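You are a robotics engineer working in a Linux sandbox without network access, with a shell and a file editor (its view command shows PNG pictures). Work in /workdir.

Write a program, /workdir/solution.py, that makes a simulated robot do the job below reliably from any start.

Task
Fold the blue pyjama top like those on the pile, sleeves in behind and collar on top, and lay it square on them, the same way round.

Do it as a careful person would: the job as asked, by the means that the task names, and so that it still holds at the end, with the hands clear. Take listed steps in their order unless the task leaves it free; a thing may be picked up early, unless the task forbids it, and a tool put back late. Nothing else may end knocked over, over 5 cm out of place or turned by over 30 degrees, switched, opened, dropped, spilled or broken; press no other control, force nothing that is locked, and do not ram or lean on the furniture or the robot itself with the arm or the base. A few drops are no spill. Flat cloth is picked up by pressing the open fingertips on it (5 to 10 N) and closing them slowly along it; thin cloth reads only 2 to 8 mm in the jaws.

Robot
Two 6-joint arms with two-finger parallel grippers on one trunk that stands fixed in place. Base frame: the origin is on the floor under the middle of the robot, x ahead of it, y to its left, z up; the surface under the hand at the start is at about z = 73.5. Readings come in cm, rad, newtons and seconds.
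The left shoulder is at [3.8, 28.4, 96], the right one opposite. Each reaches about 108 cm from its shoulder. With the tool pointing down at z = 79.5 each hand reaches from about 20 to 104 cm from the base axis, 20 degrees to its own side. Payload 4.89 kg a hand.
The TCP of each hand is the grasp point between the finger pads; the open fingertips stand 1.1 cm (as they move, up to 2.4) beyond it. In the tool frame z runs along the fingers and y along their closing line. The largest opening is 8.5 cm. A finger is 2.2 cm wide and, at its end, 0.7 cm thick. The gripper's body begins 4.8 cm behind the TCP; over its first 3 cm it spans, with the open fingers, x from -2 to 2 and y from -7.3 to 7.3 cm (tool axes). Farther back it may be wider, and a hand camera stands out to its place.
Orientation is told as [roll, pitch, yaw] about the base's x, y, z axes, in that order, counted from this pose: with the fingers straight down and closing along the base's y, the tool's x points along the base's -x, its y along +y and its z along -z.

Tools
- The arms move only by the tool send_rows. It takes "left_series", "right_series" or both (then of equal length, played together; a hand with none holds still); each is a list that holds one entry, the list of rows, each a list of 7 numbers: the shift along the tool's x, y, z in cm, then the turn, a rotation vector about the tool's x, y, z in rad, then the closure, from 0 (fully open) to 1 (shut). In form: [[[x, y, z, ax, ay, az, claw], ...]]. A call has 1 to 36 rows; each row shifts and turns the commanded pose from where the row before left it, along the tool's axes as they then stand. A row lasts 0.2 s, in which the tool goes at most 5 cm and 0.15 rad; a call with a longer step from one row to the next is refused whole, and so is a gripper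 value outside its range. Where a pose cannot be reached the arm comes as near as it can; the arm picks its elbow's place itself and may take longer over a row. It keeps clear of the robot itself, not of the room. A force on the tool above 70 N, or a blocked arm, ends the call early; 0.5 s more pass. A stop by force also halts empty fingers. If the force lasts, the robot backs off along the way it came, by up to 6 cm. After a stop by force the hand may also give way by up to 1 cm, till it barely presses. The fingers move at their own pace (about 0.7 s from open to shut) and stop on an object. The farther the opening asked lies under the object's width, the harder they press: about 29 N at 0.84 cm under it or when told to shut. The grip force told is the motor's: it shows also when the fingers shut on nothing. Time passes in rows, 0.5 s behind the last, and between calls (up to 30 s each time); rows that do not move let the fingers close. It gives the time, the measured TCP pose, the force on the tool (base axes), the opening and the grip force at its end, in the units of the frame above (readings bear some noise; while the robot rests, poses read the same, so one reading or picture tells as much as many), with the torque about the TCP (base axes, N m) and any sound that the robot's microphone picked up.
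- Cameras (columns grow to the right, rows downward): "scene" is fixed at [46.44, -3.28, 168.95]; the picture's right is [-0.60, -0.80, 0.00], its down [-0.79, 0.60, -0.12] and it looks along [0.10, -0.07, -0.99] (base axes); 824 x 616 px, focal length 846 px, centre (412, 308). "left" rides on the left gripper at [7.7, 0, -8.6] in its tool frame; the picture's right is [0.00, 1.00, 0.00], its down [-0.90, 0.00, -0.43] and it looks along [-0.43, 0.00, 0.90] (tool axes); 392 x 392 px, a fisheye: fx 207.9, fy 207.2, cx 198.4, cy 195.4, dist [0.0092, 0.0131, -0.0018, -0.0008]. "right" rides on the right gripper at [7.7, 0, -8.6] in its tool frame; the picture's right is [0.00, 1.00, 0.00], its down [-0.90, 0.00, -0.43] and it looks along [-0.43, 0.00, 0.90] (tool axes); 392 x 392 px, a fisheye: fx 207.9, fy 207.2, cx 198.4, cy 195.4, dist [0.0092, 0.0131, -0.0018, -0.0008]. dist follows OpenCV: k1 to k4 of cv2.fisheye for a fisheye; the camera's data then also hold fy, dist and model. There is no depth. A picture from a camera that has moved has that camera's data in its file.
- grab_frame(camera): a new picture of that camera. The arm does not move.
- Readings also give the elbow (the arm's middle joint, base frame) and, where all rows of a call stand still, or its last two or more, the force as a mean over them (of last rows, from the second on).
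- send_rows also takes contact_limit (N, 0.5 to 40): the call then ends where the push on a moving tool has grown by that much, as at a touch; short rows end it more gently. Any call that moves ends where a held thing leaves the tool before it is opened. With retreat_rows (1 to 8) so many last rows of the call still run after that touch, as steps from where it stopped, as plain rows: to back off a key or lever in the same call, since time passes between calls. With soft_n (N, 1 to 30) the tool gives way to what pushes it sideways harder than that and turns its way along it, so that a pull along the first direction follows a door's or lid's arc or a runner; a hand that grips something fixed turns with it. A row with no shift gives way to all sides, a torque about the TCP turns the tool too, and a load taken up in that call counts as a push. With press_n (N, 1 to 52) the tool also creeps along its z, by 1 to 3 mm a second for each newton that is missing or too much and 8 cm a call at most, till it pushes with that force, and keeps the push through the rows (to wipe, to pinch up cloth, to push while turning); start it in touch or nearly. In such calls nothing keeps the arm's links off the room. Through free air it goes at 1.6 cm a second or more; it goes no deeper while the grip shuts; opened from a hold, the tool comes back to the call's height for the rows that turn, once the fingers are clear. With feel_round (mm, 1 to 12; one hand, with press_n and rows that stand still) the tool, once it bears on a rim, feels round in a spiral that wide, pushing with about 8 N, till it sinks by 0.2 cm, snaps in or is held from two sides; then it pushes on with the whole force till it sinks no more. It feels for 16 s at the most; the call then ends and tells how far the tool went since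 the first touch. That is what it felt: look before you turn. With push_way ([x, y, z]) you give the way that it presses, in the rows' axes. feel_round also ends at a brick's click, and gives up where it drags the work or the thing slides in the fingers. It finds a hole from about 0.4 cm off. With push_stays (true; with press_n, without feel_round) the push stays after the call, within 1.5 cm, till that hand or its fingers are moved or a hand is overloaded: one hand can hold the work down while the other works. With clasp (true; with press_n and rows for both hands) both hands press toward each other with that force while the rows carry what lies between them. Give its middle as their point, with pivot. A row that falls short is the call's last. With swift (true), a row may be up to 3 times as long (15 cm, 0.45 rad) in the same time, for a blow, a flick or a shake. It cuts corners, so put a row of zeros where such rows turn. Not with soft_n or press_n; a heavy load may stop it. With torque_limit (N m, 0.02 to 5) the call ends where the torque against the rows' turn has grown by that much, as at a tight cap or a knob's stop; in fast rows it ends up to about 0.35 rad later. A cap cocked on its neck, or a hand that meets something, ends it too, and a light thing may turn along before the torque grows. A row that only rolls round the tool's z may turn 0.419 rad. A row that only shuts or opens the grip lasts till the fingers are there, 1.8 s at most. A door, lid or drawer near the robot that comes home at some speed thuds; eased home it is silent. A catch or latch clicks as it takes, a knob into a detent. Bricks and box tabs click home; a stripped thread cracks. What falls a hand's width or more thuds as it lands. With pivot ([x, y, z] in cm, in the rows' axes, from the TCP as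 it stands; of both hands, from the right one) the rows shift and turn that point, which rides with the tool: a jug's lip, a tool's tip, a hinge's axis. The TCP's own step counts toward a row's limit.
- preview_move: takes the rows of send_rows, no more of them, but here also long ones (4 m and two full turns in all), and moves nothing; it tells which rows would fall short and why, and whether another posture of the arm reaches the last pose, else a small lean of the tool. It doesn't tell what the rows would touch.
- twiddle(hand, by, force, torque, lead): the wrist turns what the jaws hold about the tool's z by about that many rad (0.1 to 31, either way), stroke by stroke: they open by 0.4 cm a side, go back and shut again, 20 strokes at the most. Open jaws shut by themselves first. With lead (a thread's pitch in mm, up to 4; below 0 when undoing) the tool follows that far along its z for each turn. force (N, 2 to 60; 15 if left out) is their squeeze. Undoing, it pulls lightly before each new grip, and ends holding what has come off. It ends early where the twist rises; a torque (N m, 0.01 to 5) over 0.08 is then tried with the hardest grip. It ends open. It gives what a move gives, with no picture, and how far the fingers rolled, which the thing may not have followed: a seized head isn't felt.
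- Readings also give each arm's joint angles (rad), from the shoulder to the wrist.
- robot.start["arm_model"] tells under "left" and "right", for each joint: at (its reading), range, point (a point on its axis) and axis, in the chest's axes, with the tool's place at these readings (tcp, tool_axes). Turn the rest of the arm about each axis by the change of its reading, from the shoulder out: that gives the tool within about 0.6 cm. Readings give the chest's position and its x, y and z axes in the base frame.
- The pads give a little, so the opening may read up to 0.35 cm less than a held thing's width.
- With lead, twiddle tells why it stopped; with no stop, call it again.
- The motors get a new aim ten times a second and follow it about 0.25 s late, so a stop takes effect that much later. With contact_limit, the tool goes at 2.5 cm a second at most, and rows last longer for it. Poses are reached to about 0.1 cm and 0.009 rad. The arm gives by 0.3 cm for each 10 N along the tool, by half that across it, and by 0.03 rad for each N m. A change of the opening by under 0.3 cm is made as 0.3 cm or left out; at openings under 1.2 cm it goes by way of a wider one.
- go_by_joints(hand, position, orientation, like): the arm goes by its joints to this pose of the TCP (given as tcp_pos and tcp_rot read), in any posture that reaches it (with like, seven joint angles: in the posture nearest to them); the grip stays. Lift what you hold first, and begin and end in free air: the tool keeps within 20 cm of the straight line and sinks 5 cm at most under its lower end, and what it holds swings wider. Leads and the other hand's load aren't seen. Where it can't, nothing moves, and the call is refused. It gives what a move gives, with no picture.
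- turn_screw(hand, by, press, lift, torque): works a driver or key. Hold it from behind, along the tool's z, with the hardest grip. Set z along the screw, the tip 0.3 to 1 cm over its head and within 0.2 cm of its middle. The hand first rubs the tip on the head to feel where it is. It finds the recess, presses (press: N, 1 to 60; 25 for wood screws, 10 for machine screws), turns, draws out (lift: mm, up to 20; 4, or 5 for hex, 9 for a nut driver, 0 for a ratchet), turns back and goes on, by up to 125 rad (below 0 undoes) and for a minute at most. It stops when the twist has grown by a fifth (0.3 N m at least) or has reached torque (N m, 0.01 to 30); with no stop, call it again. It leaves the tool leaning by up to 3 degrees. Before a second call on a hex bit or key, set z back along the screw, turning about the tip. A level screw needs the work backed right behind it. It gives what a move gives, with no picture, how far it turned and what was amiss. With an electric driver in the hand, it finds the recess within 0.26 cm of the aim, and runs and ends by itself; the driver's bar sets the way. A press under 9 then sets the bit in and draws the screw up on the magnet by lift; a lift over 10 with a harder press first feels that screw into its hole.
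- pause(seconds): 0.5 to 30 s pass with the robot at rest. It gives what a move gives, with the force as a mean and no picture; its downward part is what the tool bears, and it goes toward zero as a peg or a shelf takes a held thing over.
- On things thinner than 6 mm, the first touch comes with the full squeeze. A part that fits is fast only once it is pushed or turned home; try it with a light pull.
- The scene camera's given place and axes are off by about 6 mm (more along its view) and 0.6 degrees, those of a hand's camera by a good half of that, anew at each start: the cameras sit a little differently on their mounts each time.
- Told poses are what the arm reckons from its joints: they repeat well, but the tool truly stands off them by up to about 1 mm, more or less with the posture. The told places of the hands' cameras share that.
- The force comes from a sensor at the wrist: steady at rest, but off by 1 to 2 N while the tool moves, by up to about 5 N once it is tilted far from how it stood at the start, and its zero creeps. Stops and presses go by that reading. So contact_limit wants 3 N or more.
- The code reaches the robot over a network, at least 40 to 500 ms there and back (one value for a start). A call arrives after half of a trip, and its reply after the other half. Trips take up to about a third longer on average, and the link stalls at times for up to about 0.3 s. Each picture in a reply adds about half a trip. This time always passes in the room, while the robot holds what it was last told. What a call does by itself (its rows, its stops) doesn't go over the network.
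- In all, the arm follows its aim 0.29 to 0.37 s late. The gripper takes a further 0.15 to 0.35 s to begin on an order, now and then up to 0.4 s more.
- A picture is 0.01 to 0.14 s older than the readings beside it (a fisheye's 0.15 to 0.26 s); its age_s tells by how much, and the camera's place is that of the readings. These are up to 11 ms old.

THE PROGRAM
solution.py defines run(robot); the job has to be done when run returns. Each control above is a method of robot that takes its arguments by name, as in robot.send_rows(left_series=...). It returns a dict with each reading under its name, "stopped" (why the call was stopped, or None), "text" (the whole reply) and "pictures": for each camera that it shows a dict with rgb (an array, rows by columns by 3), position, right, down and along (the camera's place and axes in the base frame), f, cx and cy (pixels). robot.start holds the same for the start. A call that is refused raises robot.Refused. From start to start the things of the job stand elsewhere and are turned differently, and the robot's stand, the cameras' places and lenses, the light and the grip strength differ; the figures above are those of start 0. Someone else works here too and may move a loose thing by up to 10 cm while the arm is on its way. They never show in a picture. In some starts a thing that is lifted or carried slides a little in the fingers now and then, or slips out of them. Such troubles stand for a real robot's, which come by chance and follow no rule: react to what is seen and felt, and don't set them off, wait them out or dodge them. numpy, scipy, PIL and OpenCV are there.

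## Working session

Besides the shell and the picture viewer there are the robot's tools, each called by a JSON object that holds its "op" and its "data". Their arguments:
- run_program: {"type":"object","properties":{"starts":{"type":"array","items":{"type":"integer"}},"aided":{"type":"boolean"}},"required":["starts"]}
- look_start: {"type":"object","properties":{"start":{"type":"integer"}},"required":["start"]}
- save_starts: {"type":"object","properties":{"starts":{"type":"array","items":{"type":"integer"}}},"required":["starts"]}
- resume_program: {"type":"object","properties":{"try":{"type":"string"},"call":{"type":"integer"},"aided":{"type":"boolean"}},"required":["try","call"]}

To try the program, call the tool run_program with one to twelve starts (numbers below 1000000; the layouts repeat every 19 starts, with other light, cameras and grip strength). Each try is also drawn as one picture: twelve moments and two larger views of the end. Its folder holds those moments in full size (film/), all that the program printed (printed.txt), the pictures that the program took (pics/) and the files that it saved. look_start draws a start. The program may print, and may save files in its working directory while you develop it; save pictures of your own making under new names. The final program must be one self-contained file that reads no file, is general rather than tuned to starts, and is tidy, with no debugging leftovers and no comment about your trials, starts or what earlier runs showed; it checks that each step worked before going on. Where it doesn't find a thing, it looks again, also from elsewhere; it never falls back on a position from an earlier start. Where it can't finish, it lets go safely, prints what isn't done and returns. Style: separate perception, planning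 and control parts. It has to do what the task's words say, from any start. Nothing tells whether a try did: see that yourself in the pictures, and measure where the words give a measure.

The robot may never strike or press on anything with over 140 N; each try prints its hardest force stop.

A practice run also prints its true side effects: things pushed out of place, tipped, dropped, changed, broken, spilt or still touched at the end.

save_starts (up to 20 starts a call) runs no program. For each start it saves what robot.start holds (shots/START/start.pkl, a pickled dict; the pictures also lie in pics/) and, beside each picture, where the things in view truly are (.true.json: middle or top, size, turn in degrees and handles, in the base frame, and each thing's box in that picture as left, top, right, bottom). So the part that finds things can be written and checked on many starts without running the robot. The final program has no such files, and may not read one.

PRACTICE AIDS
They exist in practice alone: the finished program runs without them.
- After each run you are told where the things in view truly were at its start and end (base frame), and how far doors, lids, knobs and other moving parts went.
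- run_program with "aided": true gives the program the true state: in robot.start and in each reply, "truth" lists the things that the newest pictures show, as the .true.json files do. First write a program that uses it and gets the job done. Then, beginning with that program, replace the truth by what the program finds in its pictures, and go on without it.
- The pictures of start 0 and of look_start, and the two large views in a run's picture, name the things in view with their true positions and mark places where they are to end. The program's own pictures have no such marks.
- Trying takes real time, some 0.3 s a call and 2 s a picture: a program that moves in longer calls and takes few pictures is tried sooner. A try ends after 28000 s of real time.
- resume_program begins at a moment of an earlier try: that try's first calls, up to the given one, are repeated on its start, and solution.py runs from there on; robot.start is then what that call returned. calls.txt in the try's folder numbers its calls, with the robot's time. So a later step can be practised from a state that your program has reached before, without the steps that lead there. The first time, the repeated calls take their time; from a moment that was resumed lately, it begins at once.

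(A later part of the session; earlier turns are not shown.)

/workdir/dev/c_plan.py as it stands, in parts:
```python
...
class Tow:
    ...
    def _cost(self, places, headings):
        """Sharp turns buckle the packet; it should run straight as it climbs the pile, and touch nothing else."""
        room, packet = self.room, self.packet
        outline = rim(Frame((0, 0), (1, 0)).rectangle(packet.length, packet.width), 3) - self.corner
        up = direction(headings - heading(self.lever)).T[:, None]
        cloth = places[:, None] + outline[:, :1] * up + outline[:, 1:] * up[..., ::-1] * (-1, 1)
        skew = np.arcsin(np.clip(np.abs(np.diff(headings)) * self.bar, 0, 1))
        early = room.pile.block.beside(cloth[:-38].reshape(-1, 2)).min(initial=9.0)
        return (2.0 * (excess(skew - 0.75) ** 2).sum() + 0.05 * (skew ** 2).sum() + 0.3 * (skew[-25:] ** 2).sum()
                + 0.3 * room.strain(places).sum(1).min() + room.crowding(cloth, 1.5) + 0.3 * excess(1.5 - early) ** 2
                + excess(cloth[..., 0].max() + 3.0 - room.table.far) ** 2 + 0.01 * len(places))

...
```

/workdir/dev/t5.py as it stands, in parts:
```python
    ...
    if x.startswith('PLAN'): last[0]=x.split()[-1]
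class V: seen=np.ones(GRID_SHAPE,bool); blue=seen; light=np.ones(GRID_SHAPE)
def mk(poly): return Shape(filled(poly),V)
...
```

View /workdir/v/a.jpg

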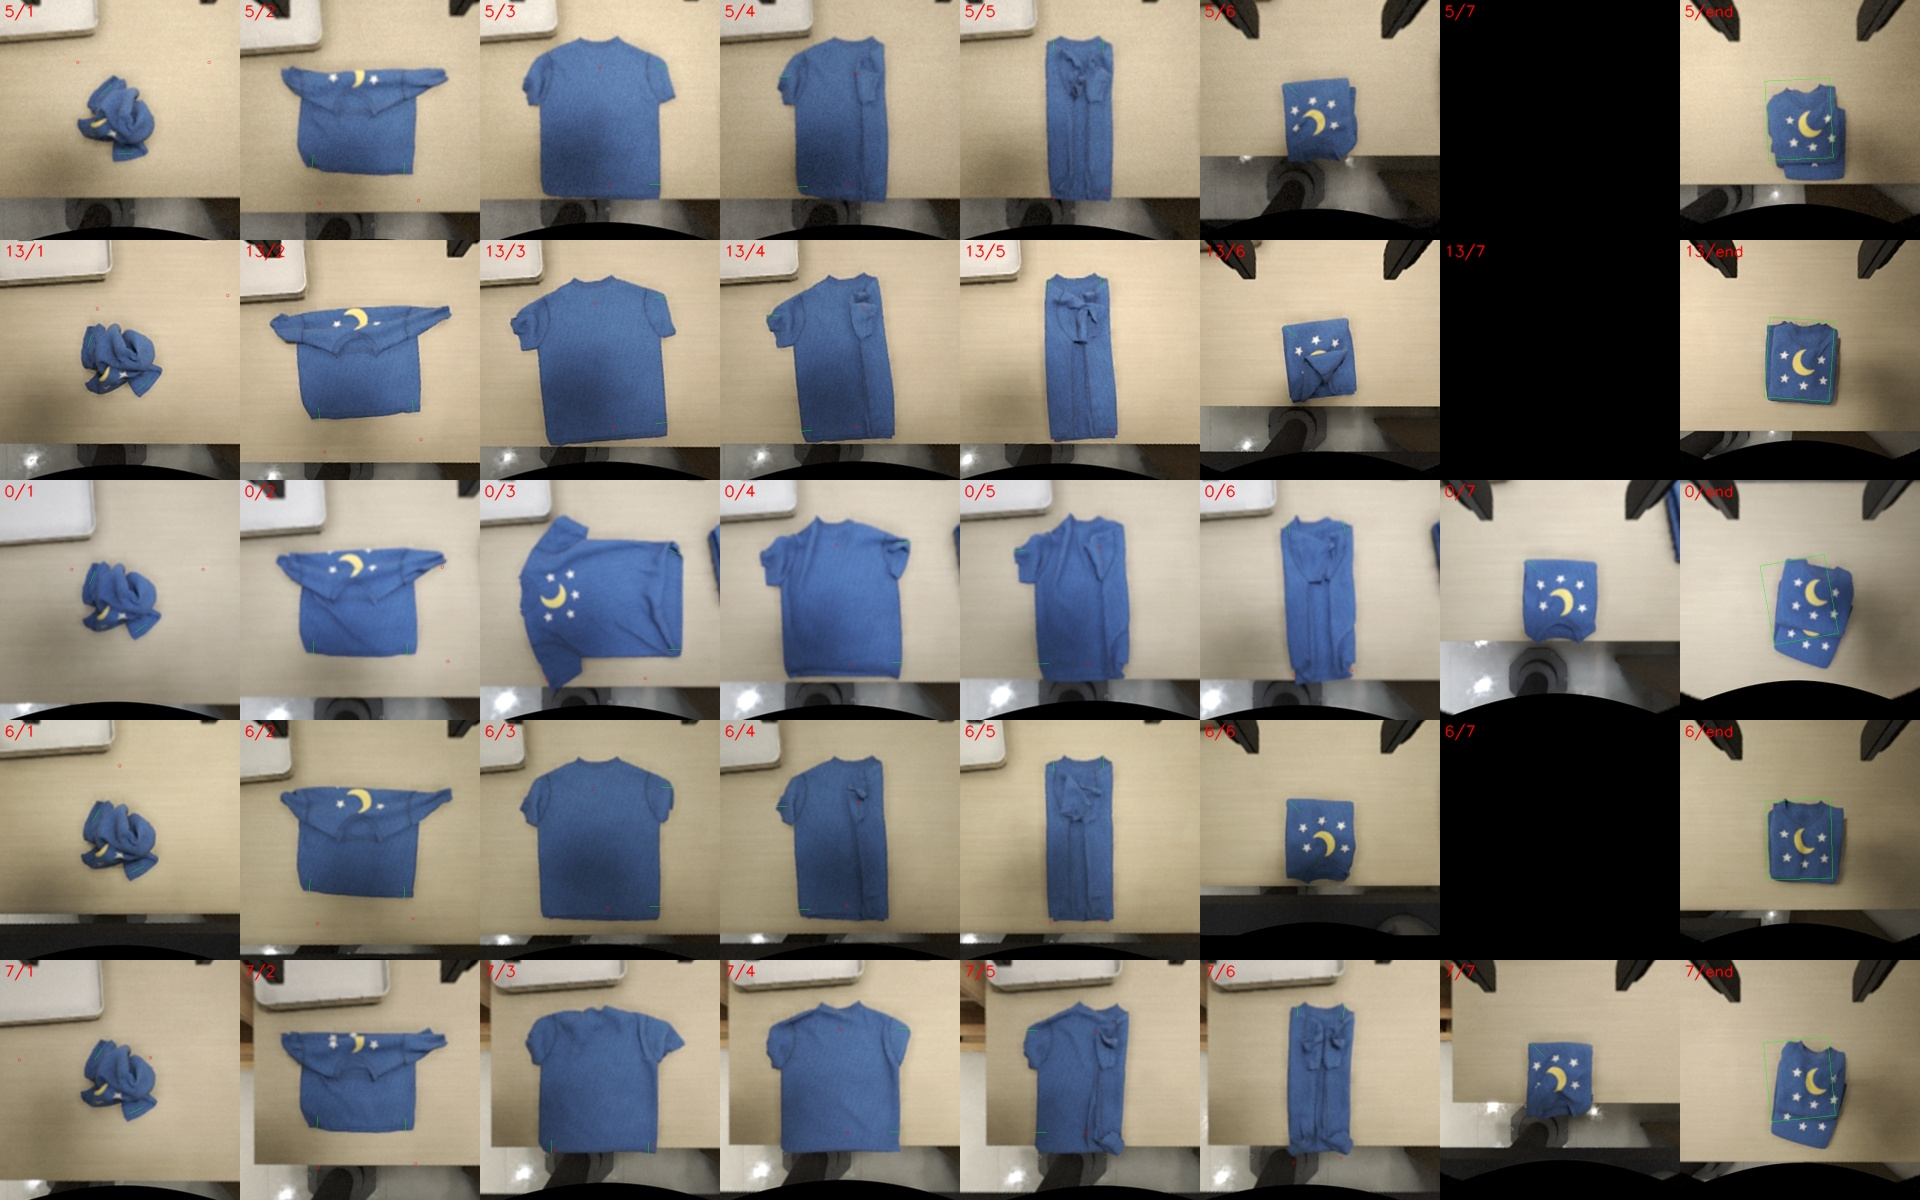

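```bash
cd /workdir/dev; sed -i 's/^class V: /class V: z=74; /' t5.py; time python3 t5.py 2>&1 | tail -25
```

```text
 0 n38 l33 site back 2 y -6 a 0.1 1.3s cuff:0.10 hem:0.80 sh:0.17 side:0.13 side:0.16 collar:0.22 tow:0.71 1.3s (24, 24, 3) c8.0 skew 0.91 end 0.67
 1 n29 l22 site back 1 y -20 a 0.0 1.3s cuff:0.36 hem:0.87 sh:0.33 side:0.16 side:0.13 collar:1.16 tow:0.28 1.0s (24, 42, 3) c5.1 skew 0.83 end 0.44
 2 n29 l32 site back 4 y -18 a 0.1 1.9s cuff:0.11 hem:0.38 sh:0.37 side:0.13 side:0.13 collar:0.87 tow:0.26 0.9s (17, 24, 14) c6.7 skew 0.95 end 0.26
 3 n29 l22 site back 1 y -20 a 0.0 2.0s cuff:0.35 hem:0.85 sh:0.28 side:0.16 side:0.13 collar:1.18 tow:0.28 1.4s (24, 32, 3) c6.2 skew 0.83 end 0.53
 4 n24 l18 site back 2 y -20 a -0.1 2.0s cuff:1.07 hem:1.35 sh:1.29 side:0.40 side:0.26 collar:2.43 tow:0.26 0.9s (17, 24, 21) c3.3 skew 0.85 end 0.08
 5 n34 l28 site back 2 y -18 a 0.1 1.5s cuff:0.13 hem:0.73 sh:0.18 side:0.13 side:0.13 collar:0.71 tow:0.34 1.4s (24, 42, 3) c4.7 skew 0.84 end 0.37
 6 n19 l32 site back 5 y -22 a 0.0 1.9s cuff:0.96 hem:1.09 sh:0.08 side:0.47 side:0.33 collar:2.05 tow:0.70 1.5s (32, 24, 21) c4.3 skew 0.86 end 0.10
 7 n29 l13 site back 0 y -18 a 0.0 1.3s cuff:0.41 hem:0.59 sh:0.67 side:0.16 side:0.13 collar:1.06 tow:0.29 2.0s (24, 24, 3) c8.9 skew 1.03 end 0.59
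 8 n34 l18 site back 0 y -12 a 0.0 1.3s cuff:0.21 hem:0.48 sh:0.57 side:0.13 side:0.13 collar:0.61 tow:0.40 1.4s (24, 32, 3) c14.6 skew 1.06 end 0.81
 9 n24 l28 site back 3 y -20 a 0.0 1.4s cuff:0.40 hem:0.72 sh:0.76 side:0.27 side:0.18 collar:1.71 tow:0.70 1.2s (32, 32, 3) c10.2 skew 0.96 end 0.73
10 n19 l33 site back 4 y -18 a 0.0 1.4s cuff:0.94 hem:0.99 sh:0.09 side:0.32 side:0.26 collar:1.50 tow:1.30 1.2s (42, 32, 3) c9.3 skew 0.83 end 0.62
11 n34 l27 site back 2 y -14 a 0.1 1.5s cuff:0.19 hem:0.46 sh:0.19 side:0.13 side:0.13 collar:0.56 tow:0.52 1.3s (24, 32, 8) c7.2 skew 0.91 end 0.48
12 n39 l33 site back 2 y -12 a 0.1 1.5s cuff:0.12 hem:0.77 sh:0.25 side:0.13 side:0.13 collar:0.34 tow:0.43 1.5s (17, 24, 14) c6.3 skew 0.91 end 0.28
13 n29 l33 site back 4 y -20 a 0.1 1.8s cuff:0.17 hem:0.50 sh:0.18 side:0.13 side:0.13 collar:1.07 tow:0.49 1.1s (32, 42, 8) c4.3 skew 0.81 end 0.30
14 n19 l32 site back 5 y -18 a 0.1 1.8s cuff:0.42 hem:0.71 sh:1.38 side:0.19 side:0.21 collar:1.74 tow:0.26 0.6s (17, 24, 8) c9.3 skew 1.01 end 0.41
15 n39 l13 site back 0 y -12 a 0.0 1.8s cuff:0.30 hem:0.66 sh:0.89 side:0.13 side:0.39 collar:0.72 tow:0.41 0.9s (24, 24, 3) c13.7 skew 1.04 end 0.82
16 n29 l22 site back 1 y -20 a 0.0 1.0s cuff:0.35 hem:0.89 sh:0.28 side:0.16 side:0.13 collar:1.16 tow:0.29 0.7s (24, 32, 3) c8.3 skew 0.91 end 0.68
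17 n39 l32 site back 1 y -6 a 0.0 1.1s cuff:0.18 hem:0.68 sh:0.31 side:0.13 side:0.16 collar:0.27 tow:0.50 0.3s (24, 32, 3) c6.1 skew 0.90 end 0.50
18 n39 l3 site back 0 y -22 a 0.0 0.9s cuff:1.56 hem:1.35 sh:2.07 side:0.13 side:0.38 collar:2.23 tow:1.56 0.3s (42, 24, 3) c16.1 skew 0.89 end 0.49
real	1m29.198s
user	2m45.190s
sys	0m2.505s
```

View /workdir/v/a.jpg

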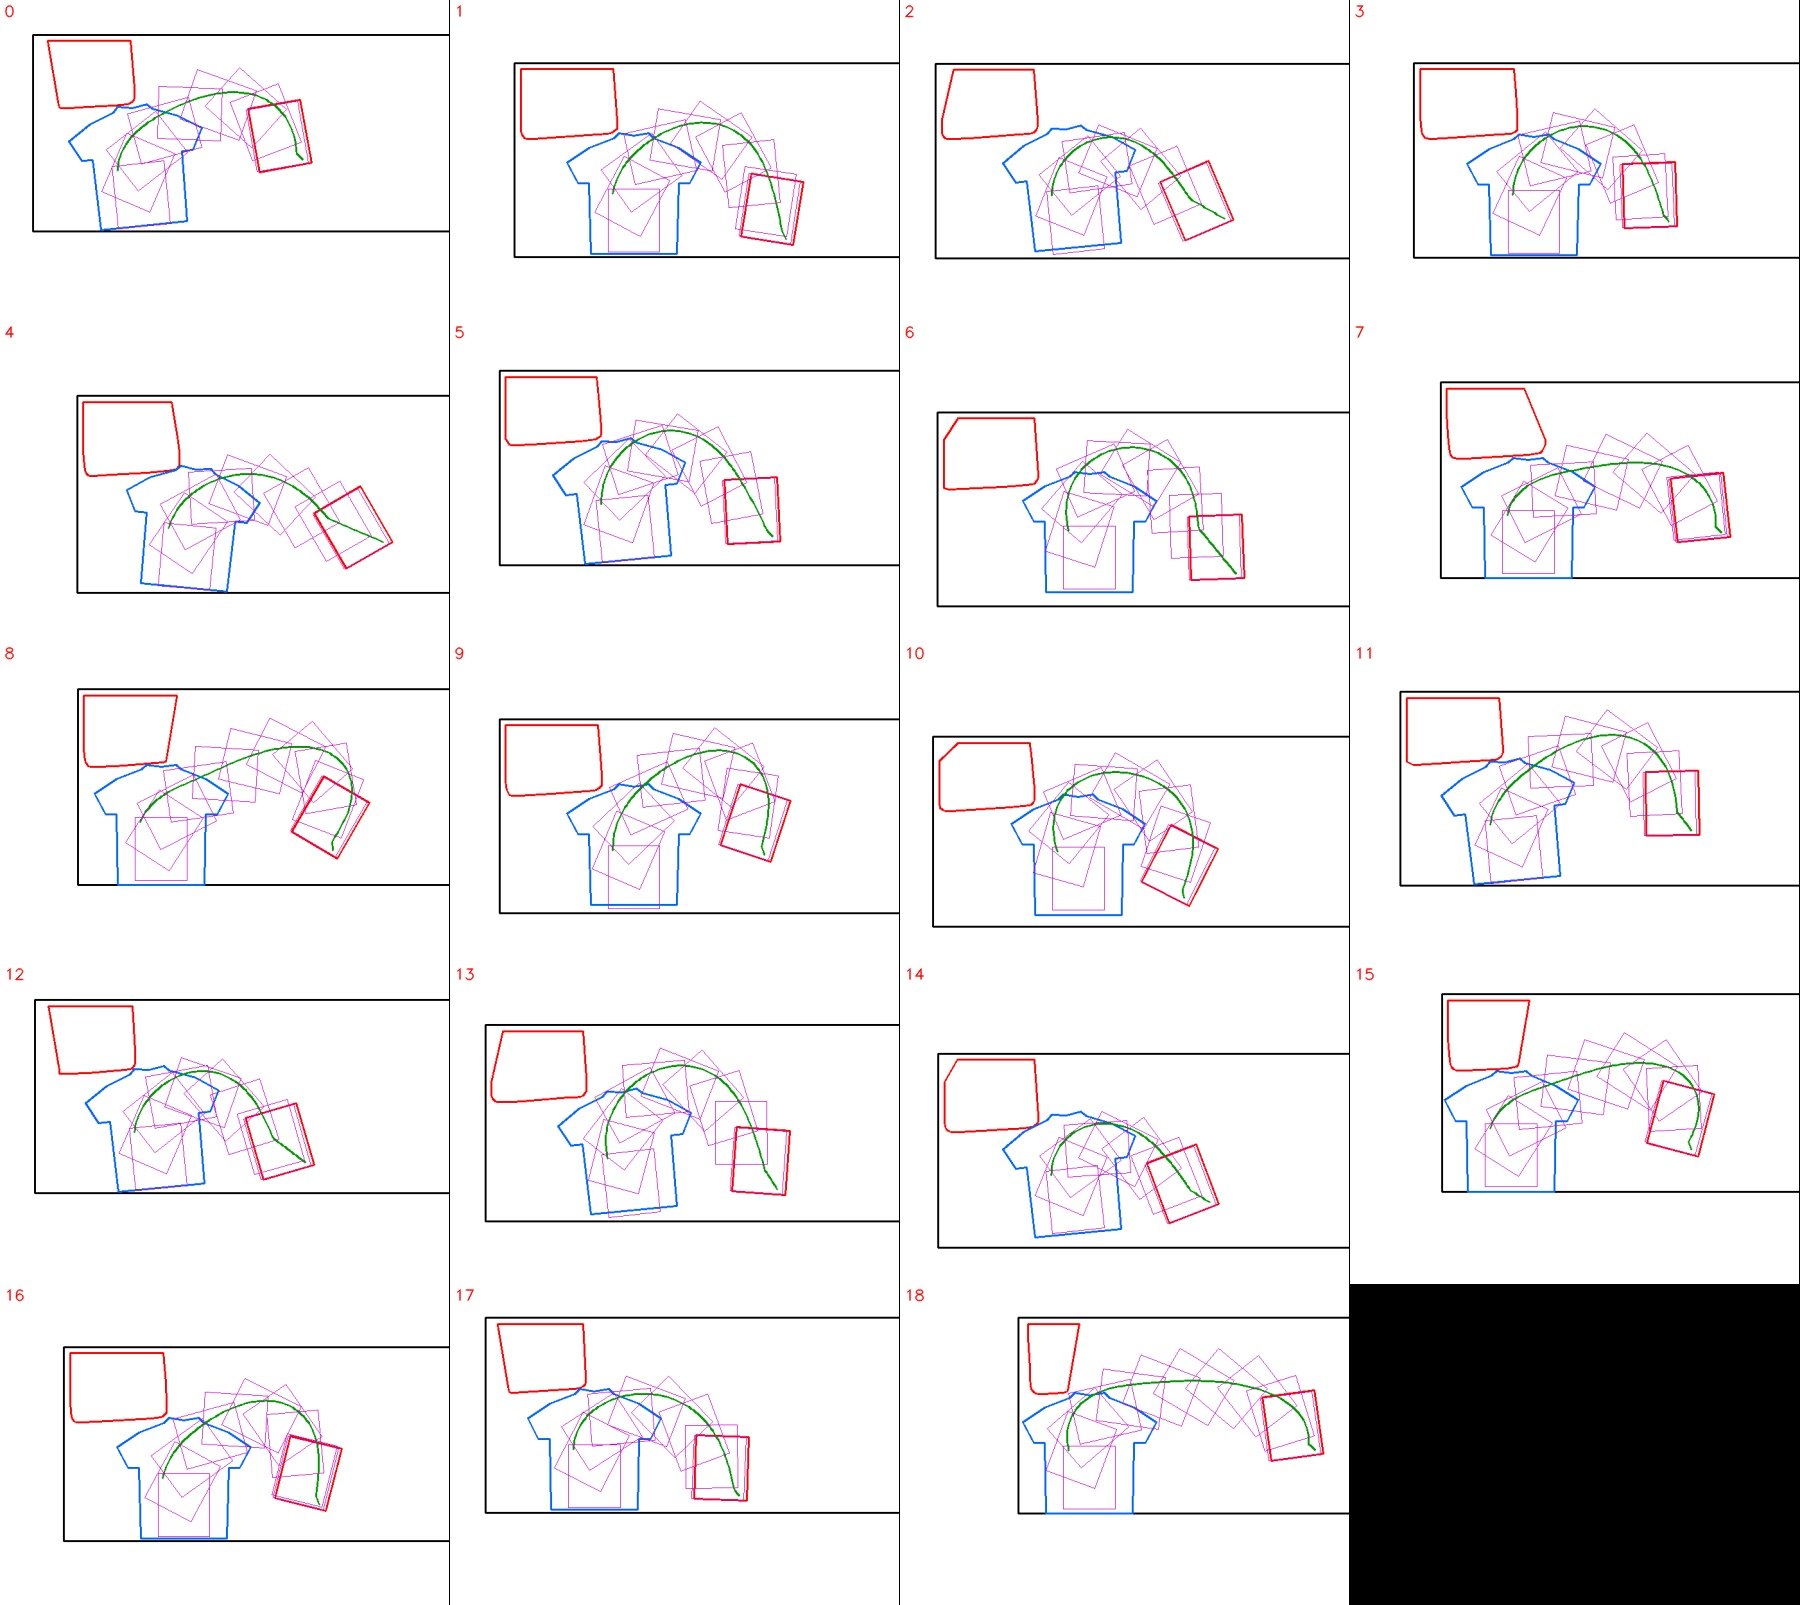

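```bash
cd /workdir/dev; sed -i 's/0.3 \* (skew\[-25:\] \*\* 2).sum()/0.7 * (skew[-25:] ** 2).sum()/; s/+ 0.3 \* room.strain(places).sum(1).min()/+ 0.15 * room.strain(places).sum(1).min()/' c_plan.py; python3 t5.py 2>&1 | sed 's/site.*collar/ /' ; ./mk.sh a_geom.py devhead.py b_see.py c_plan.py d_ctl.py e_job.py tail.py; sed -i 's/^seq=.*/seq=[sv[k] for k in ("L","R","P0","P1","P2","P0","H","H2")]+[None,c(1),None,c(3),None,c(3),None,c(4),None,c(5),None,c(7),sv["P0"],c(7),c(8),None,c(8),None,c(8)]/' smoke.py; python3 smoke.py 2>&1 | tail; grep -v "^  mv" /tmp/sm_start70/log.txt | cut -c1-260
```

```text
 0 n38 l33  :0.22 tow:0.71 1.4s (24, 24, 3) c13.1 skew 0.91 end 0.67
 1 n29 l22  :1.16 tow:0.29 2.5s (24, 42, 8) c7.1 skew 0.85 end 0.32
 2 n29 l32  :0.87 tow:0.28 1.6s (24, 17, 21) c7.6 skew 0.97 end 0.11
 3 n29 l22  :1.18 tow:0.28 2.2s (24, 32, 3) c9.5 skew 0.83 end 0.53
 4 n24 l18  :2.43 tow:0.26 1.0s (17, 42, 8) c3.7 skew 0.86 end 0.16
 5 n34 l28  :0.71 tow:0.34 1.8s (24, 42, 3) c6.3 skew 0.84 end 0.37
 6 n19 l32  :2.05 tow:0.70 1.8s (32, 24, 21) c5.0 skew 0.86 end 0.10
 7 n29 l13  :1.06 tow:0.26 1.9s (17, 32, 3) c12.9 skew 1.13 end 0.54
 8 n34 l18  :0.61 tow:0.73 1.9s (24, 42, 3) c20.9 skew 1.05 end 0.65
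 9 n24 l28  :1.71 tow:0.70 1.3s (32, 32, 3) c16.4 skew 0.96 end 0.73
10 n19 l33  :1.50 tow:1.61 1.3s (32, 42, 3) c11.9 skew 0.98 end 0.51
11 n34 l27  :0.56 tow:0.52 1.1s (24, 32, 8) c10.6 skew 0.91 end 0.48
12 n39 l33  :0.34 tow:0.89 1.5s (24, 17, 21) c7.8 skew 0.93 end 0.14
13 n29 l33  :1.07 tow:1.08 0.6s (32, 42, 14) c5.3 skew 0.89 end 0.18
14 n19 l32  :1.74 tow:0.27 0.9s (17, 24, 14) c10.9 skew 1.08 end 0.25
15 n39 l13  :0.72 tow:0.70 0.8s (24, 32, 3) c18.8 skew 1.00 end 0.70
16 n29 l22  :1.16 tow:0.43 0.7s (24, 42, 3) c12.6 skew 0.95 end 0.52
17 n39 l32  :0.27 tow:0.63 0.2s (17, 42, 3) c8.2 skew 0.99 end 0.40
18 n39 l3  :2.23 tow:1.71 0.3s (32, 32, 3) c13.3 skew 0.87 end 0.46
built
14.925416946411133 0
PILE [ 50.41 -65.21] -4.0 22.8 x 18.9 top 78.2 []
SITE [ 32.6 -18. ] 0.09999999999999999 table [28.6 98.6 32.6] [(array([70.8, -3. ]), array([96.4, 30.4]))]
VIEW 1 area 275 [51.32 -4.9 ] []
PLAN twists 1 cost 0.11
VIEW 2 area 1009 [ 48.6  -15.05] []
FLAT [ 64.21 -13.86] -3.10 L 31.0 w 31.4 flat 0.600 marks 1 [28.94 24.06] [ 27.87 -20.13]
PLAN twists 1 cost 0.25
VIEW 3 area 1369 [ 52.59 -16.27] []
FLAT [ 31.72 -16.79] -0.01 L 42.9 w 31.6 flat 0.933 marks 0 [32.25 23.51] [ 35.84 -16.26]
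PLAN twists 1 cost 0.11
VIEW 4 area 1369 [ 52.59 -16.27] []
FLAT [ 31.72 -16.79] -0.01 L 42.9 w 31.6 flat 0.933 marks 0 [32.25 23.51] [ 35.84 -16.26]
PLAN twists 1 cost 0.14
VIEW 5 area 1113 [ 52.69 -13.14] []
SIDE -1 [-9.59 -9.55 -9.53 -9.69 -9.86 -9.83 -9.6  -9.57 -9.54 -9.5 ]
PLAN twists 1 cost 0.13
VIEW 6 area 823 [ 52.09 -17.49] []
SIDE 1 [10.02  9.99  9.95 10.11  9.88  9.84  9.8   9.76  9.53  9.49]
STRIP [ 31.48 -16.36] -0.05 L 42.8 w 19.7
PLAN twists 1 cost 0.89
VIEW 7 area 393 [ 40.21 -16.34] []
PACKET [ 50.08 -16.5 ] 3.13 L 21.0 w 19.8 marks [ 8.62 -0.32] ['it is not as long as the others']
PILE [ 50.41 -65.21] -4.0 22.8 x 18.9 top 78.2 []
TOW cost 5.03 n 108
PLAN twists 1 cost 0.36
VIEW 8 area 398 [ 49.35 -65.82] []
STACK union [-11.03 -11.04] [9.53 9.77] ('miss 2.2', array([-1.06, -1.03]), 'turn -2.8')
NUDGE [(0.7, array([14.97,  7.9 ]), array([-0.01,  1.5 ])), (1.3, array([14.97, -7.9 ]), array([0.95, 0.32])), (1.8, array([ 1.6, -7.9]), array([ 0.5 , -0.87])), (1.9, array([1.6, 7.9]), array([-0.98, -0.21]))]
PLAN twists 1 cost 0.05
VIEW 9 area 398 [ 49.35 -65.82] []
STACK union [-11.03 -11.04] [9.53 9.77] ('miss 2.2', array([-1.06, -1.03]), 'turn -2.8')
NUDGE [(0.7, array([14.97,  7.9 ]), array([-0.01,  1.5 ])), (1.3, array([14.97, -7.9 ]), array([0.95, 0.32])), (1.8, array([ 1.6, -7.9]), array([ 0.5 , -0.87])), (1.9, array([1.6, 7.9]), array([-0.98, -0.21]))]
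PLAN twists 1 cost 0.05
VIEW 10 area 398 [ 49.35 -65.82] []
STACK union [-11.03 -11.04] [9.53 9.77] ('miss 2.2', array([-1.06, -1.03]), 'turn -2.8')
```

```bash
cd /workdir/dev; echo "INSET = 1.7 if START in (13,5,18,1,15,4,0) else 1.2" > tail.py; ./mk.sh a_geom.py devhead.py b_see.py c_plan.py d_ctl.py e_job.py tail.py
```

```text
built
```

{"op": "run_program", "data": {"starts": [13,18,2,1,7,15,10,4,5,8,0,6], "aided": true}}

```text
start 13: the program ran to its end; ended at 272 s after 124 calls; force stops 0; side effects: none; picture: runs/019_start13/film.png
truly, at the start (base frame, cm): blue pyjama top middle [51.6, -5.0, 77.0], its own corners (two of the hem, then the upper outer ends) [[53.4, -9.2, 73.8], [52.8, -5.1, 73.6], [57.2, 1.5, 73.6], [42.2, -9.7, 73.6]], the middle of its top edge [48.7, -0.3, 74.2], 20% lying open; cover of the grey paperback book middle [83.0, 47.0, 106.9], turned to -0.0 degrees (shut 0.0, open 180.0); front half of the grey paperback book middle [83.0, 47.0, 106.4], turned to -0.0 degrees (shut 0.0, open 180.0); grey paperback book middle [83.0, 47.0, 105.5], turned -84.0 degrees
truly, at the end (base frame, cm): blue pyjama top middle [47.7, -65.6, 78.7], its own corners (two of the hem, then the upper outer ends) [[55.9, -61.7, 78.7], [52.4, -70.6, 78.9], [49.4, -63.3, 78.2], [53.7, -55.3, 76.1]], the middle of its top edge [60.5, -69.3, 77.8], 33% lying open
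truly, parts that move: cover of the grey paperback book turns from 0 (shut) to 180 (open) degrees: -0 at the start, -0 to -0 on the way, -0 at the end; front half of the grey paperback book turns from 0 (shut) to 180 (open) degrees: -0 at the start, -0 to -0 on the way, -0 at the end

start 18: the program ran to its end; ended at 281 s after 126 calls; force stops 0; side effects: none; picture: runs/019_start18/film.png
truly, at the start (base frame, cm): blue pyjama top middle [60.8, -43.0, 77.0], its own corners (two of the hem, then the upper outer ends) [[60.8, -47.6, 73.8], [62.0, -43.6, 73.6], [68.5, -39.3, 73.6], [50.4, -43.7, 73.6]], the middle of its top edge [60.0, -37.5, 74.1], 21% lying open; front half of the grey paperback book middle [93.0, 17.0, 106.4], turned to -0.0 degrees (shut 0.0, open 180.0); grey paperback book middle [93.0, 17.0, 105.5], turned -84.0 degrees; cover of the grey paperback book middle [93.0, 17.0, 106.9], turned to -0.0 degrees (shut 0.0, open 180.0)
truly, at the end (base frame, cm): blue pyjama top middle [68.2, -95.4, 78.9], its own corners (two of the hem, then the upper outer ends) [[75.5, -89.9, 78.7], [74.7, -100.3, 79.3], [66.7, -95.3, 78.6], [71.8, -87.4, 78.6]], the middle of its top edge [79.9, -96.2, 77.8], 30% lying open
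truly, parts that move: front half of the grey paperback book turns from 0 (shut) to 180 (open) degrees: -0 at the start, -0 to -0 on the way, -0 at the end; cover of the grey paperback book turns from 0 (shut) to 180 (open) degrees: -0 at the start, -0 to -0 on the way, -0 at the end

start 2: the program ran to its end; ended at 306 s after 129 calls; force stops 0; side effects: none; picture: runs/019_start2/film.png
truly, at the start (base frame, cm): blue pyjama top middle [49.9, -2.9, 77.0], its own corners (two of the hem, then the upper outer ends) [[51.0, -7.4, 73.8], [51.2, -3.2, 73.6], [56.5, 2.6, 73.6], [40.0, -6.2, 73.6]], the middle of its top edge [47.8, 2.2, 74.1], 21% lying open; front half of the grey paperback book middle [83.0, 47.0, 106.4], turned to -0.0 degrees (shut 0.0, open 180.0); cover of the grey paperback book middle [83.0, 47.0, 106.9], turned to -0.0 degrees (shut 0.0, open 180.0); grey paperback book middle [83.0, 47.0, 105.5], turned -84.0 degrees; laundry tub middle [83.7, 14.0, 75.7], turned -86.0 degrees; folded pyjama top middle [49.4, -60.1, 76.6], turned -67.0 degrees; folded pyjama top middle [49.1, -59.9, 74.5], turned -69.0 degrees
truly, at the end (base frame, cm): blue pyjama top middle [46.8, -60.4, 78.4], its own corners (two of the hem, then the upper outer ends) [[51.1, -50.4, 75.5], [53.9, -61.2, 78.7], [49.7, -55.9, 78.4], [40.7, -54.0, 74.7]], the middle of its top edge [57.8, -55.7, 77.8], 31% lying open; folded pyjama top middle [48.7, -63.0, 76.6], turned -68.0 degrees
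truly, parts that move: front half of the grey paperback book turns from 0 (shut) to 180 (open) degrees: -0 at the start, -0 to -0 on the way, -0 at the end; cover of the grey paperback book turns from 0 (shut) to 180 (open) degrees: -0 at the start, -0 to -0 on the way, -0 at the end

start 1: the program ran to its end; ended at 250 s after 99 calls; force stops 0; side effects: none; picture: runs/019_start1/film.png
truly, at the start (base frame, cm): blue pyjama top middle [52.8, -21.9, 77.0], its own corners (two of the hem, then the upper outer ends) [[54.0, -26.3, 73.8], [54.1, -22.2, 73.6], [59.3, -16.3, 73.6], [42.9, -25.3, 73.6]], the middle of its top edge [50.6, -16.8, 74.2], 21% lying open; folded pyjama top middle [45.9, -68.9, 76.6], turned -99.0 degrees; folded pyjama top middle [45.7, -69.1, 74.5], turned -101.0 degrees; laundry tub middle [83.7, 4.0, 75.7], turned -86.0 degrees; cover of the grey paperback book middle [83.0, 37.0, 106.9], turned to -0.0 degrees (shut 0.0, open 180.0); front half of the grey paperback book middle [83.0, 37.0, 106.4], turned to -0.0 degrees (shut 0.0, open 180.0); grey paperback book middle [83.0, 37.0, 105.5], turned -84.0 degrees
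truly, at the end (base frame, cm): blue pyjama top middle [45.3, -68.1, 79.0], its own corners (two of the hem, then the upper outer ends) [[52.9, -64.9, 78.6], [51.1, -71.8, 78.8], [46.0, -72.6, 78.7], [48.3, -61.8, 78.6]], the middle of its top edge [57.4, -70.7, 77.5], 32% lying open
truly, parts that move: cover of the grey paperback book turns from 0 (shut) to 180 (open) degrees: -0 at the start, -0 to -0 on the way, -0 at the end; front half of the grey paperback book turns from 0 (shut) to 180 (open) degrees: -0 at the start, -0 to -0 on the way, -0 at the end

start 7: the program ran to its end; ended at 234 s after 108 calls; force stops 0; side effects: none; picture: runs/019_start7/film.png
truly, at the start (base frame, cm): blue pyjama top middle [56.4, -27.3, 77.0], its own corners (two of the hem, then the upper outer ends) [[56.7, -31.9, 73.8], [57.6, -27.8, 73.6], [63.7, -22.9, 73.6], [46.0, -28.9, 73.6]], the middle of its top edge [55.1, -21.9, 74.1], 21% lying open; folded pyjama top middle [53.9, -78.8, 76.6], turned -84.0 degrees; folded pyjama top middle [53.9, -78.1, 74.5], turned -87.0 degrees; cover of the grey paperback book middle [83.0, 27.0, 106.9], turned to -0.0 degrees (shut 0.0, open 180.0); front half of the grey paperback book middle [83.0, 27.0, 106.4], turned to -0.0 degrees (shut 0.0, open 180.0); grey paperback book middle [83.0, 27.0, 105.5], turned -84.0 degrees; laundry tub middle [83.7, -6.0, 75.7], turned -86.0 degrees
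truly, at the end (base frame, cm): blue pyjama top middle [53.2, -78.3, 78.8], its own corners (two of the hem, then the upper outer ends) [[61.5, -73.3, 79.0], [59.7, -83.8, 79.4], [59.0, -79.7, 78.2], [56.2, -79.0, 78.2]], the middle of its top edge [64.8, -78.8, 77.9], 30% lying open
truly, parts that move: cover of the grey paperback book turns from 0 (shut) to 180 (open) degrees: -0 at the start, -0 to -0 on the way, -0 at the end; front half of the grey paperback book turns from 0 (shut) to 180 (open) degrees: -0 at the start, -0 to -0 on the way, -0 at the end

start 15: the program ran to its end; ended at 257 s after 120 calls; force stops 0; side effects: none; picture: runs/019_start15/film.png
truly, at the start (base frame, cm): blue pyjama top middle [64.7, -24.5, 77.0], its own corners (two of the hem, then the upper outer ends) [[66.6, -28.7, 73.8], [66.0, -24.6, 73.6], [70.0, -17.9, 73.6], [55.5, -29.7, 73.6]], the middle of its top edge [61.6, -19.9, 74.1], 20% lying open; folded pyjama top middle [65.5, -72.1, 76.6], turned -105.0 degrees; folded pyjama top middle [65.3, -71.9, 74.5], turned -107.0 degrees; grey paperback book middle [93.0, 27.0, 105.5], turned -84.0 degrees; front half of the grey paperback book middle [93.0, 27.0, 106.4], turned to -0.0 degrees (shut 0.0, open 180.0); cover of the grey paperback book middle [93.0, 27.0, 106.9], turned to -0.0 degrees (shut 0.0, open 180.0)
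truly, at the end (base frame, cm): blue pyjama top middle [63.1, -73.4, 78.1], its own corners (two of the hem, then the upper outer ends) [[71.2, -75.1, 78.7], [65.2, -81.5, 78.6], [66.3, -77.3, 78.9], [68.2, -57.3, 73.6]], the middle of its top edge [74.6, -78.2, 77.8], 38% lying open
truly, parts that move: front half of the grey paperback book turns from 0 (shut) to 180 (open) degrees: -0 at the start, -0 to -0 on the way, -0 at the end; cover of the grey paperback book turns from 0 (shut) to 180 (open) degrees: -0 at the start, -0 to -0 on the way, -0 at the end

start 10: the program ran to its end; ended at 310 s after 133 calls; force stops 0; side effects: none; picture: runs/019_start10/film.png
truly, at the start (base frame, cm): blue pyjama top middle [39.3, -14.1, 77.0], its own corners (two of the hem, then the upper outer ends) [[38.5, -18.7, 73.8], [40.4, -15.0, 73.6], [47.6, -11.9, 73.6], [28.9, -13.0, 73.6]], the middle of its top edge [39.5, -8.6, 74.2], 20% lying open; laundry tub middle [73.7, 14.0, 75.7], turned -86.0 degrees; folded pyjama top middle [41.4, -53.8, 76.6], turned -117.0 degrees; grey paperback book middle [73.0, 47.0, 105.5], turned -84.0 degrees; front half of the grey paperback book middle [73.0, 47.0, 106.4], turned to -0.0 degrees (shut 0.0, open 180.0); folded pyjama top middle [41.2, -53.0, 74.5], turned -119.0 degrees
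truly, at the end (base frame, cm): blue pyjama top middle [40.0, -52.1, 78.8], its own corners (two of the hem, then the upper outer ends) [[47.0, -50.7, 79.5], [44.0, -57.7, 78.7], [44.7, -54.8, 78.2], [44.8, -44.9, 78.5]], the middle of its top edge [51.1, -56.8, 77.8], 32% lying open; cover of the grey paperback book middle [73.0, 47.0, 106.9], turned to -0.0 degrees (shut 0.0, open 180.0); front half of the grey paperback book middle [73.0, 47.0, 106.4], turned to -0.0 degrees (shut 0.0, open 180.0); grey paperback book middle [73.0, 47.0, 105.5], turned -84.0 degrees; folded pyjama top middle [41.4, -53.8, 76.6], turned -117.0 degrees; folded pyjama top middle [41.2, -53.0, 74.5], turned -119.0 degrees
truly, parts that move: front half of the grey paperback book turns from 0 (shut) to 180 (open) degrees: -0 at the start, -0 to -0 on the way, -0 at the end; cover of the grey paperback book turns from 0 (shut) to 180 (open) degrees: -0 at the start, -0 to -0 on the way, -0 at the end

start 4: the program ran to its end; ended at 261 s after 121 calls; force stops 0; side effects: none; picture: runs/019_start4/film.png
truly, at the start (base frame, cm): blue pyjama top middle [45.9, -20.6, 77.0], its own corners (two of the hem, then the upper outer ends) [[47.4, -25.0, 73.8], [47.2, -20.9, 73.6], [52.1, -14.7, 73.6], [36.2, -24.5, 73.6]], the middle of its top edge [43.5, -15.7, 74.2], 21% lying open; folded pyjama top middle [46.7, -79.8, 76.6], turned -60.0 degrees; folded pyjama top middle [46.3, -79.9, 74.5], turned -62.0 degrees
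truly, at the end (base frame, cm): blue pyjama top middle [44.3, -81.3, 78.6], its own corners (two of the hem, then the upper outer ends) [[47.7, -72.6, 78.9], [52.3, -82.2, 78.5], [46.6, -78.5, 79.1], [42.7, -78.5, 78.6]], the middle of its top edge [55.2, -76.0, 77.8], 34% lying open; cover of the grey paperback book middle [78.0, 32.0, 106.9], turned to -0.0 degrees (shut 0.0, open 180.0); front half of the grey paperback book middle [78.0, 32.0, 106.4], turned to -0.0 degrees (shut 0.0, open 180.0); grey paperback book middle [78.0, 32.0, 105.5], turned -84.0 degrees
truly, parts that move: cover of the grey paperback book turns from 0 (shut) to 180 (open) degrees: -0 at the start, -0 to -0 on the way, -0 at the end; front half of the grey paperback book turns from 0 (shut) to 180 (open) degrees: -0 at the start, -0 to -0 on the way, -0 at the end

start 5: the program ran to its end; ended at 297 s after 119 calls; force stops 0; side effects: none; picture: runs/019_start5/film.png
truly, at the start (base frame, cm): blue pyjama top middle [54.9, -13.7, 77.0], its own corners (two of the hem, then the upper outer ends) [[53.8, -18.2, 73.8], [55.9, -14.6, 73.6], [63.3, -11.9, 73.6], [44.6, -11.9, 73.6]], the middle of its top edge [55.4, -8.2, 74.2], 21% lying open; folded pyjama top middle [53.1, -62.0, 76.6], turned -87.0 degrees; folded pyjama top middle [53.0, -61.6, 74.5], turned -90.0 degrees; cover of the grey paperback book middle [88.0, 42.0, 106.9], turned to -0.0 degrees (shut 0.0, open 180.0); front half of the grey paperback book middle [88.0, 42.0, 106.4], turned to -0.0 degrees (shut 0.0, open 180.0); grey paperback book middle [88.0, 42.0, 105.5], turned -84.0 degrees
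truly, at the end (base frame, cm): blue pyjama top middle [51.5, -61.2, 78.8], its own corners (two of the hem, then the upper outer ends) [[56.7, -55.5, 78.5], [58.5, -66.0, 78.9], [53.8, -62.1, 78.2], [53.4, -50.0, 75.7]], the middle of its top edge [63.5, -62.3, 77.8], 32% lying open
truly, parts that move: cover of the grey paperback book turns from 0 (shut) to 180 (open) degrees: -0 at the start, -0 to -0 on the way, -0 at the end; front half of the grey paperback book turns from 0 (shut) to 180 (open) degrees: -0 at the start, -0 to -0 on the way, -0 at the end

start 8: the program ran to its end; ended at 261 s after 119 calls; force stops 0; side effects: none; picture: runs/019_start8/film.png
truly, at the start (base frame, cm): blue pyjama top middle [57.6, -18.6, 77.0], its own corners (two of the hem, then the upper outer ends) [[58.4, -23.2, 73.8], [58.8, -19.1, 73.6], [64.6, -13.7, 73.6], [47.4, -21.1, 73.6]], the middle of its top edge [55.9, -13.4, 74.1], 20% lying open; cover of the grey paperback book middle [88.0, 32.0, 106.9], turned to -0.0 degrees (shut 0.0, open 180.0); front half of the grey paperback book middle [88.0, 32.0, 106.4], turned to -0.0 degrees (shut 0.0, open 180.0); grey paperback book middle [88.0, 32.0, 105.5], turned -84.0 degrees
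truly, at the end (base frame, cm): blue pyjama top middle [52.7, -73.3, 79.0], its own corners (two of the hem, then the upper outer ends) [[62.4, -72.0, 78.4], [55.8, -80.3, 78.5], [51.1, -78.2, 79.1], [60.6, -67.6, 79.3]], the middle of its top edge [61.9, -80.7, 77.8], 30% lying open
truly, parts that move: cover of the grey paperback book turns from 0 (shut) to 180 (open) degrees: -0 at the start, -0 to -0 on the way, -0 at the end; front half of the grey paperback book turns from 0 (shut) to 180 (open) degrees: -0 at the start, -0 to -0 on the way, -0 at the end

start 0: the program ran to its end; ended at 247 s after 121 calls; force stops 0; side effects: none; picture: runs/019_start0/film.png
truly, at the start (base frame, cm): blue pyjama top middle [66.6, -9.2, 77.0], its own corners (two of the hem, then the upper outer ends) [[67.8, -13.7, 73.8], [67.9, -9.5, 73.6], [73.1, -3.6, 73.6], [56.7, -12.7, 73.6]], the middle of its top edge [64.4, -4.1, 74.1], 21% lying open; folded pyjama top middle [72.1, -53.6, 76.6], turned -80.0 degrees; folded pyjama top middle [72.0, -52.6, 74.5], turned -82.0 degrees; grey paperback book middle [93.0, 47.0, 105.5], turned -84.0 degrees; front half of the grey paperback book middle [93.0, 47.0, 106.4], turned to -0.0 degrees (shut 0.0, open 180.0); cover of the grey paperback book middle [93.0, 47.0, 106.9], turned to -0.0 degrees (shut 0.0, open 180.0)
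truly, at the end (base frame, cm): blue pyjama top middle [69.5, -53.3, 78.6], its own corners (two of the hem, then the upper outer ends) [[76.6, -45.8, 78.7], [76.9, -57.4, 78.5], [73.9, -51.6, 78.2], [69.5, -41.2, 74.5]], the middle of its top edge [81.9, -53.9, 77.8], 34% lying open
truly, parts that move: front half of the grey paperback book turns from 0 (shut) to 180 (open) degrees: -0 at the start, -0 to -0 on the way, -0 at the end; cover of the grey paperback book turns from 0 (shut) to 180 (open) degrees: -0 at the start, -0 to -0 on the way, -0 at the end

start 6: the program ran to its end; ended at 309 s after 125 calls; force stops 0; side effects: none; picture: runs/019_start6/film.png
truly, at the start (base frame, cm): blue pyjama top middle [39.0, -4.5, 77.0], its own corners (two of the hem, then the upper outer ends) [[39.7, -9.1, 73.8], [40.2, -5.0, 73.6], [46.0, 0.3, 73.6], [28.8, -6.9, 73.6]], the middle of its top edge [37.3, 0.7, 74.2], 21% lying open; laundry tub middle [73.7, 14.0, 75.7], turned -86.0 degrees; cover of the grey paperback book middle [73.0, 47.0, 106.9], turned to -0.0 degrees (shut 0.0, open 180.0); front half of the grey paperback book middle [73.0, 47.0, 106.4], turned to -0.0 degrees (shut 0.0, open 180.0); grey paperback book middle [73.0, 47.0, 105.5], turned -84.0 degrees; folded pyjama top middle [39.9, -67.0, 76.6], turned -88.0 degrees
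truly, at the end (base frame, cm): blue pyjama top middle [37.8, -64.6, 78.4], its own corners (two of the hem, then the upper outer ends) [[44.0, -56.7, 77.6], [45.3, -68.3, 78.6], [40.4, -65.7, 78.3], [39.4, -56.0, 75.4]], the middle of its top edge [49.8, -66.7, 77.8], 31% lying open; cover of the grey paperback book middle [73.0, 47.0, 106.9], turned to -0.0 degrees (shut 0.0, open 180.0); front half of the grey paperback book middle [73.0, 47.0, 106.4], turned to -0.0 degrees (shut 0.0, open 180.0); grey paperback book middle [73.0, 47.0, 105.5], turned -84.0 degrees
truly, parts that move: cover of the grey paperback book turns from 0 (shut) to 180 (open) degrees: -0 at the start, -0 to -0 on the way, -0 at the end; front half of the grey paperback book turns from 0 (shut) to 180 (open) degrees: -0 at the start, -0 to -0 on the way, -0 at the end
```

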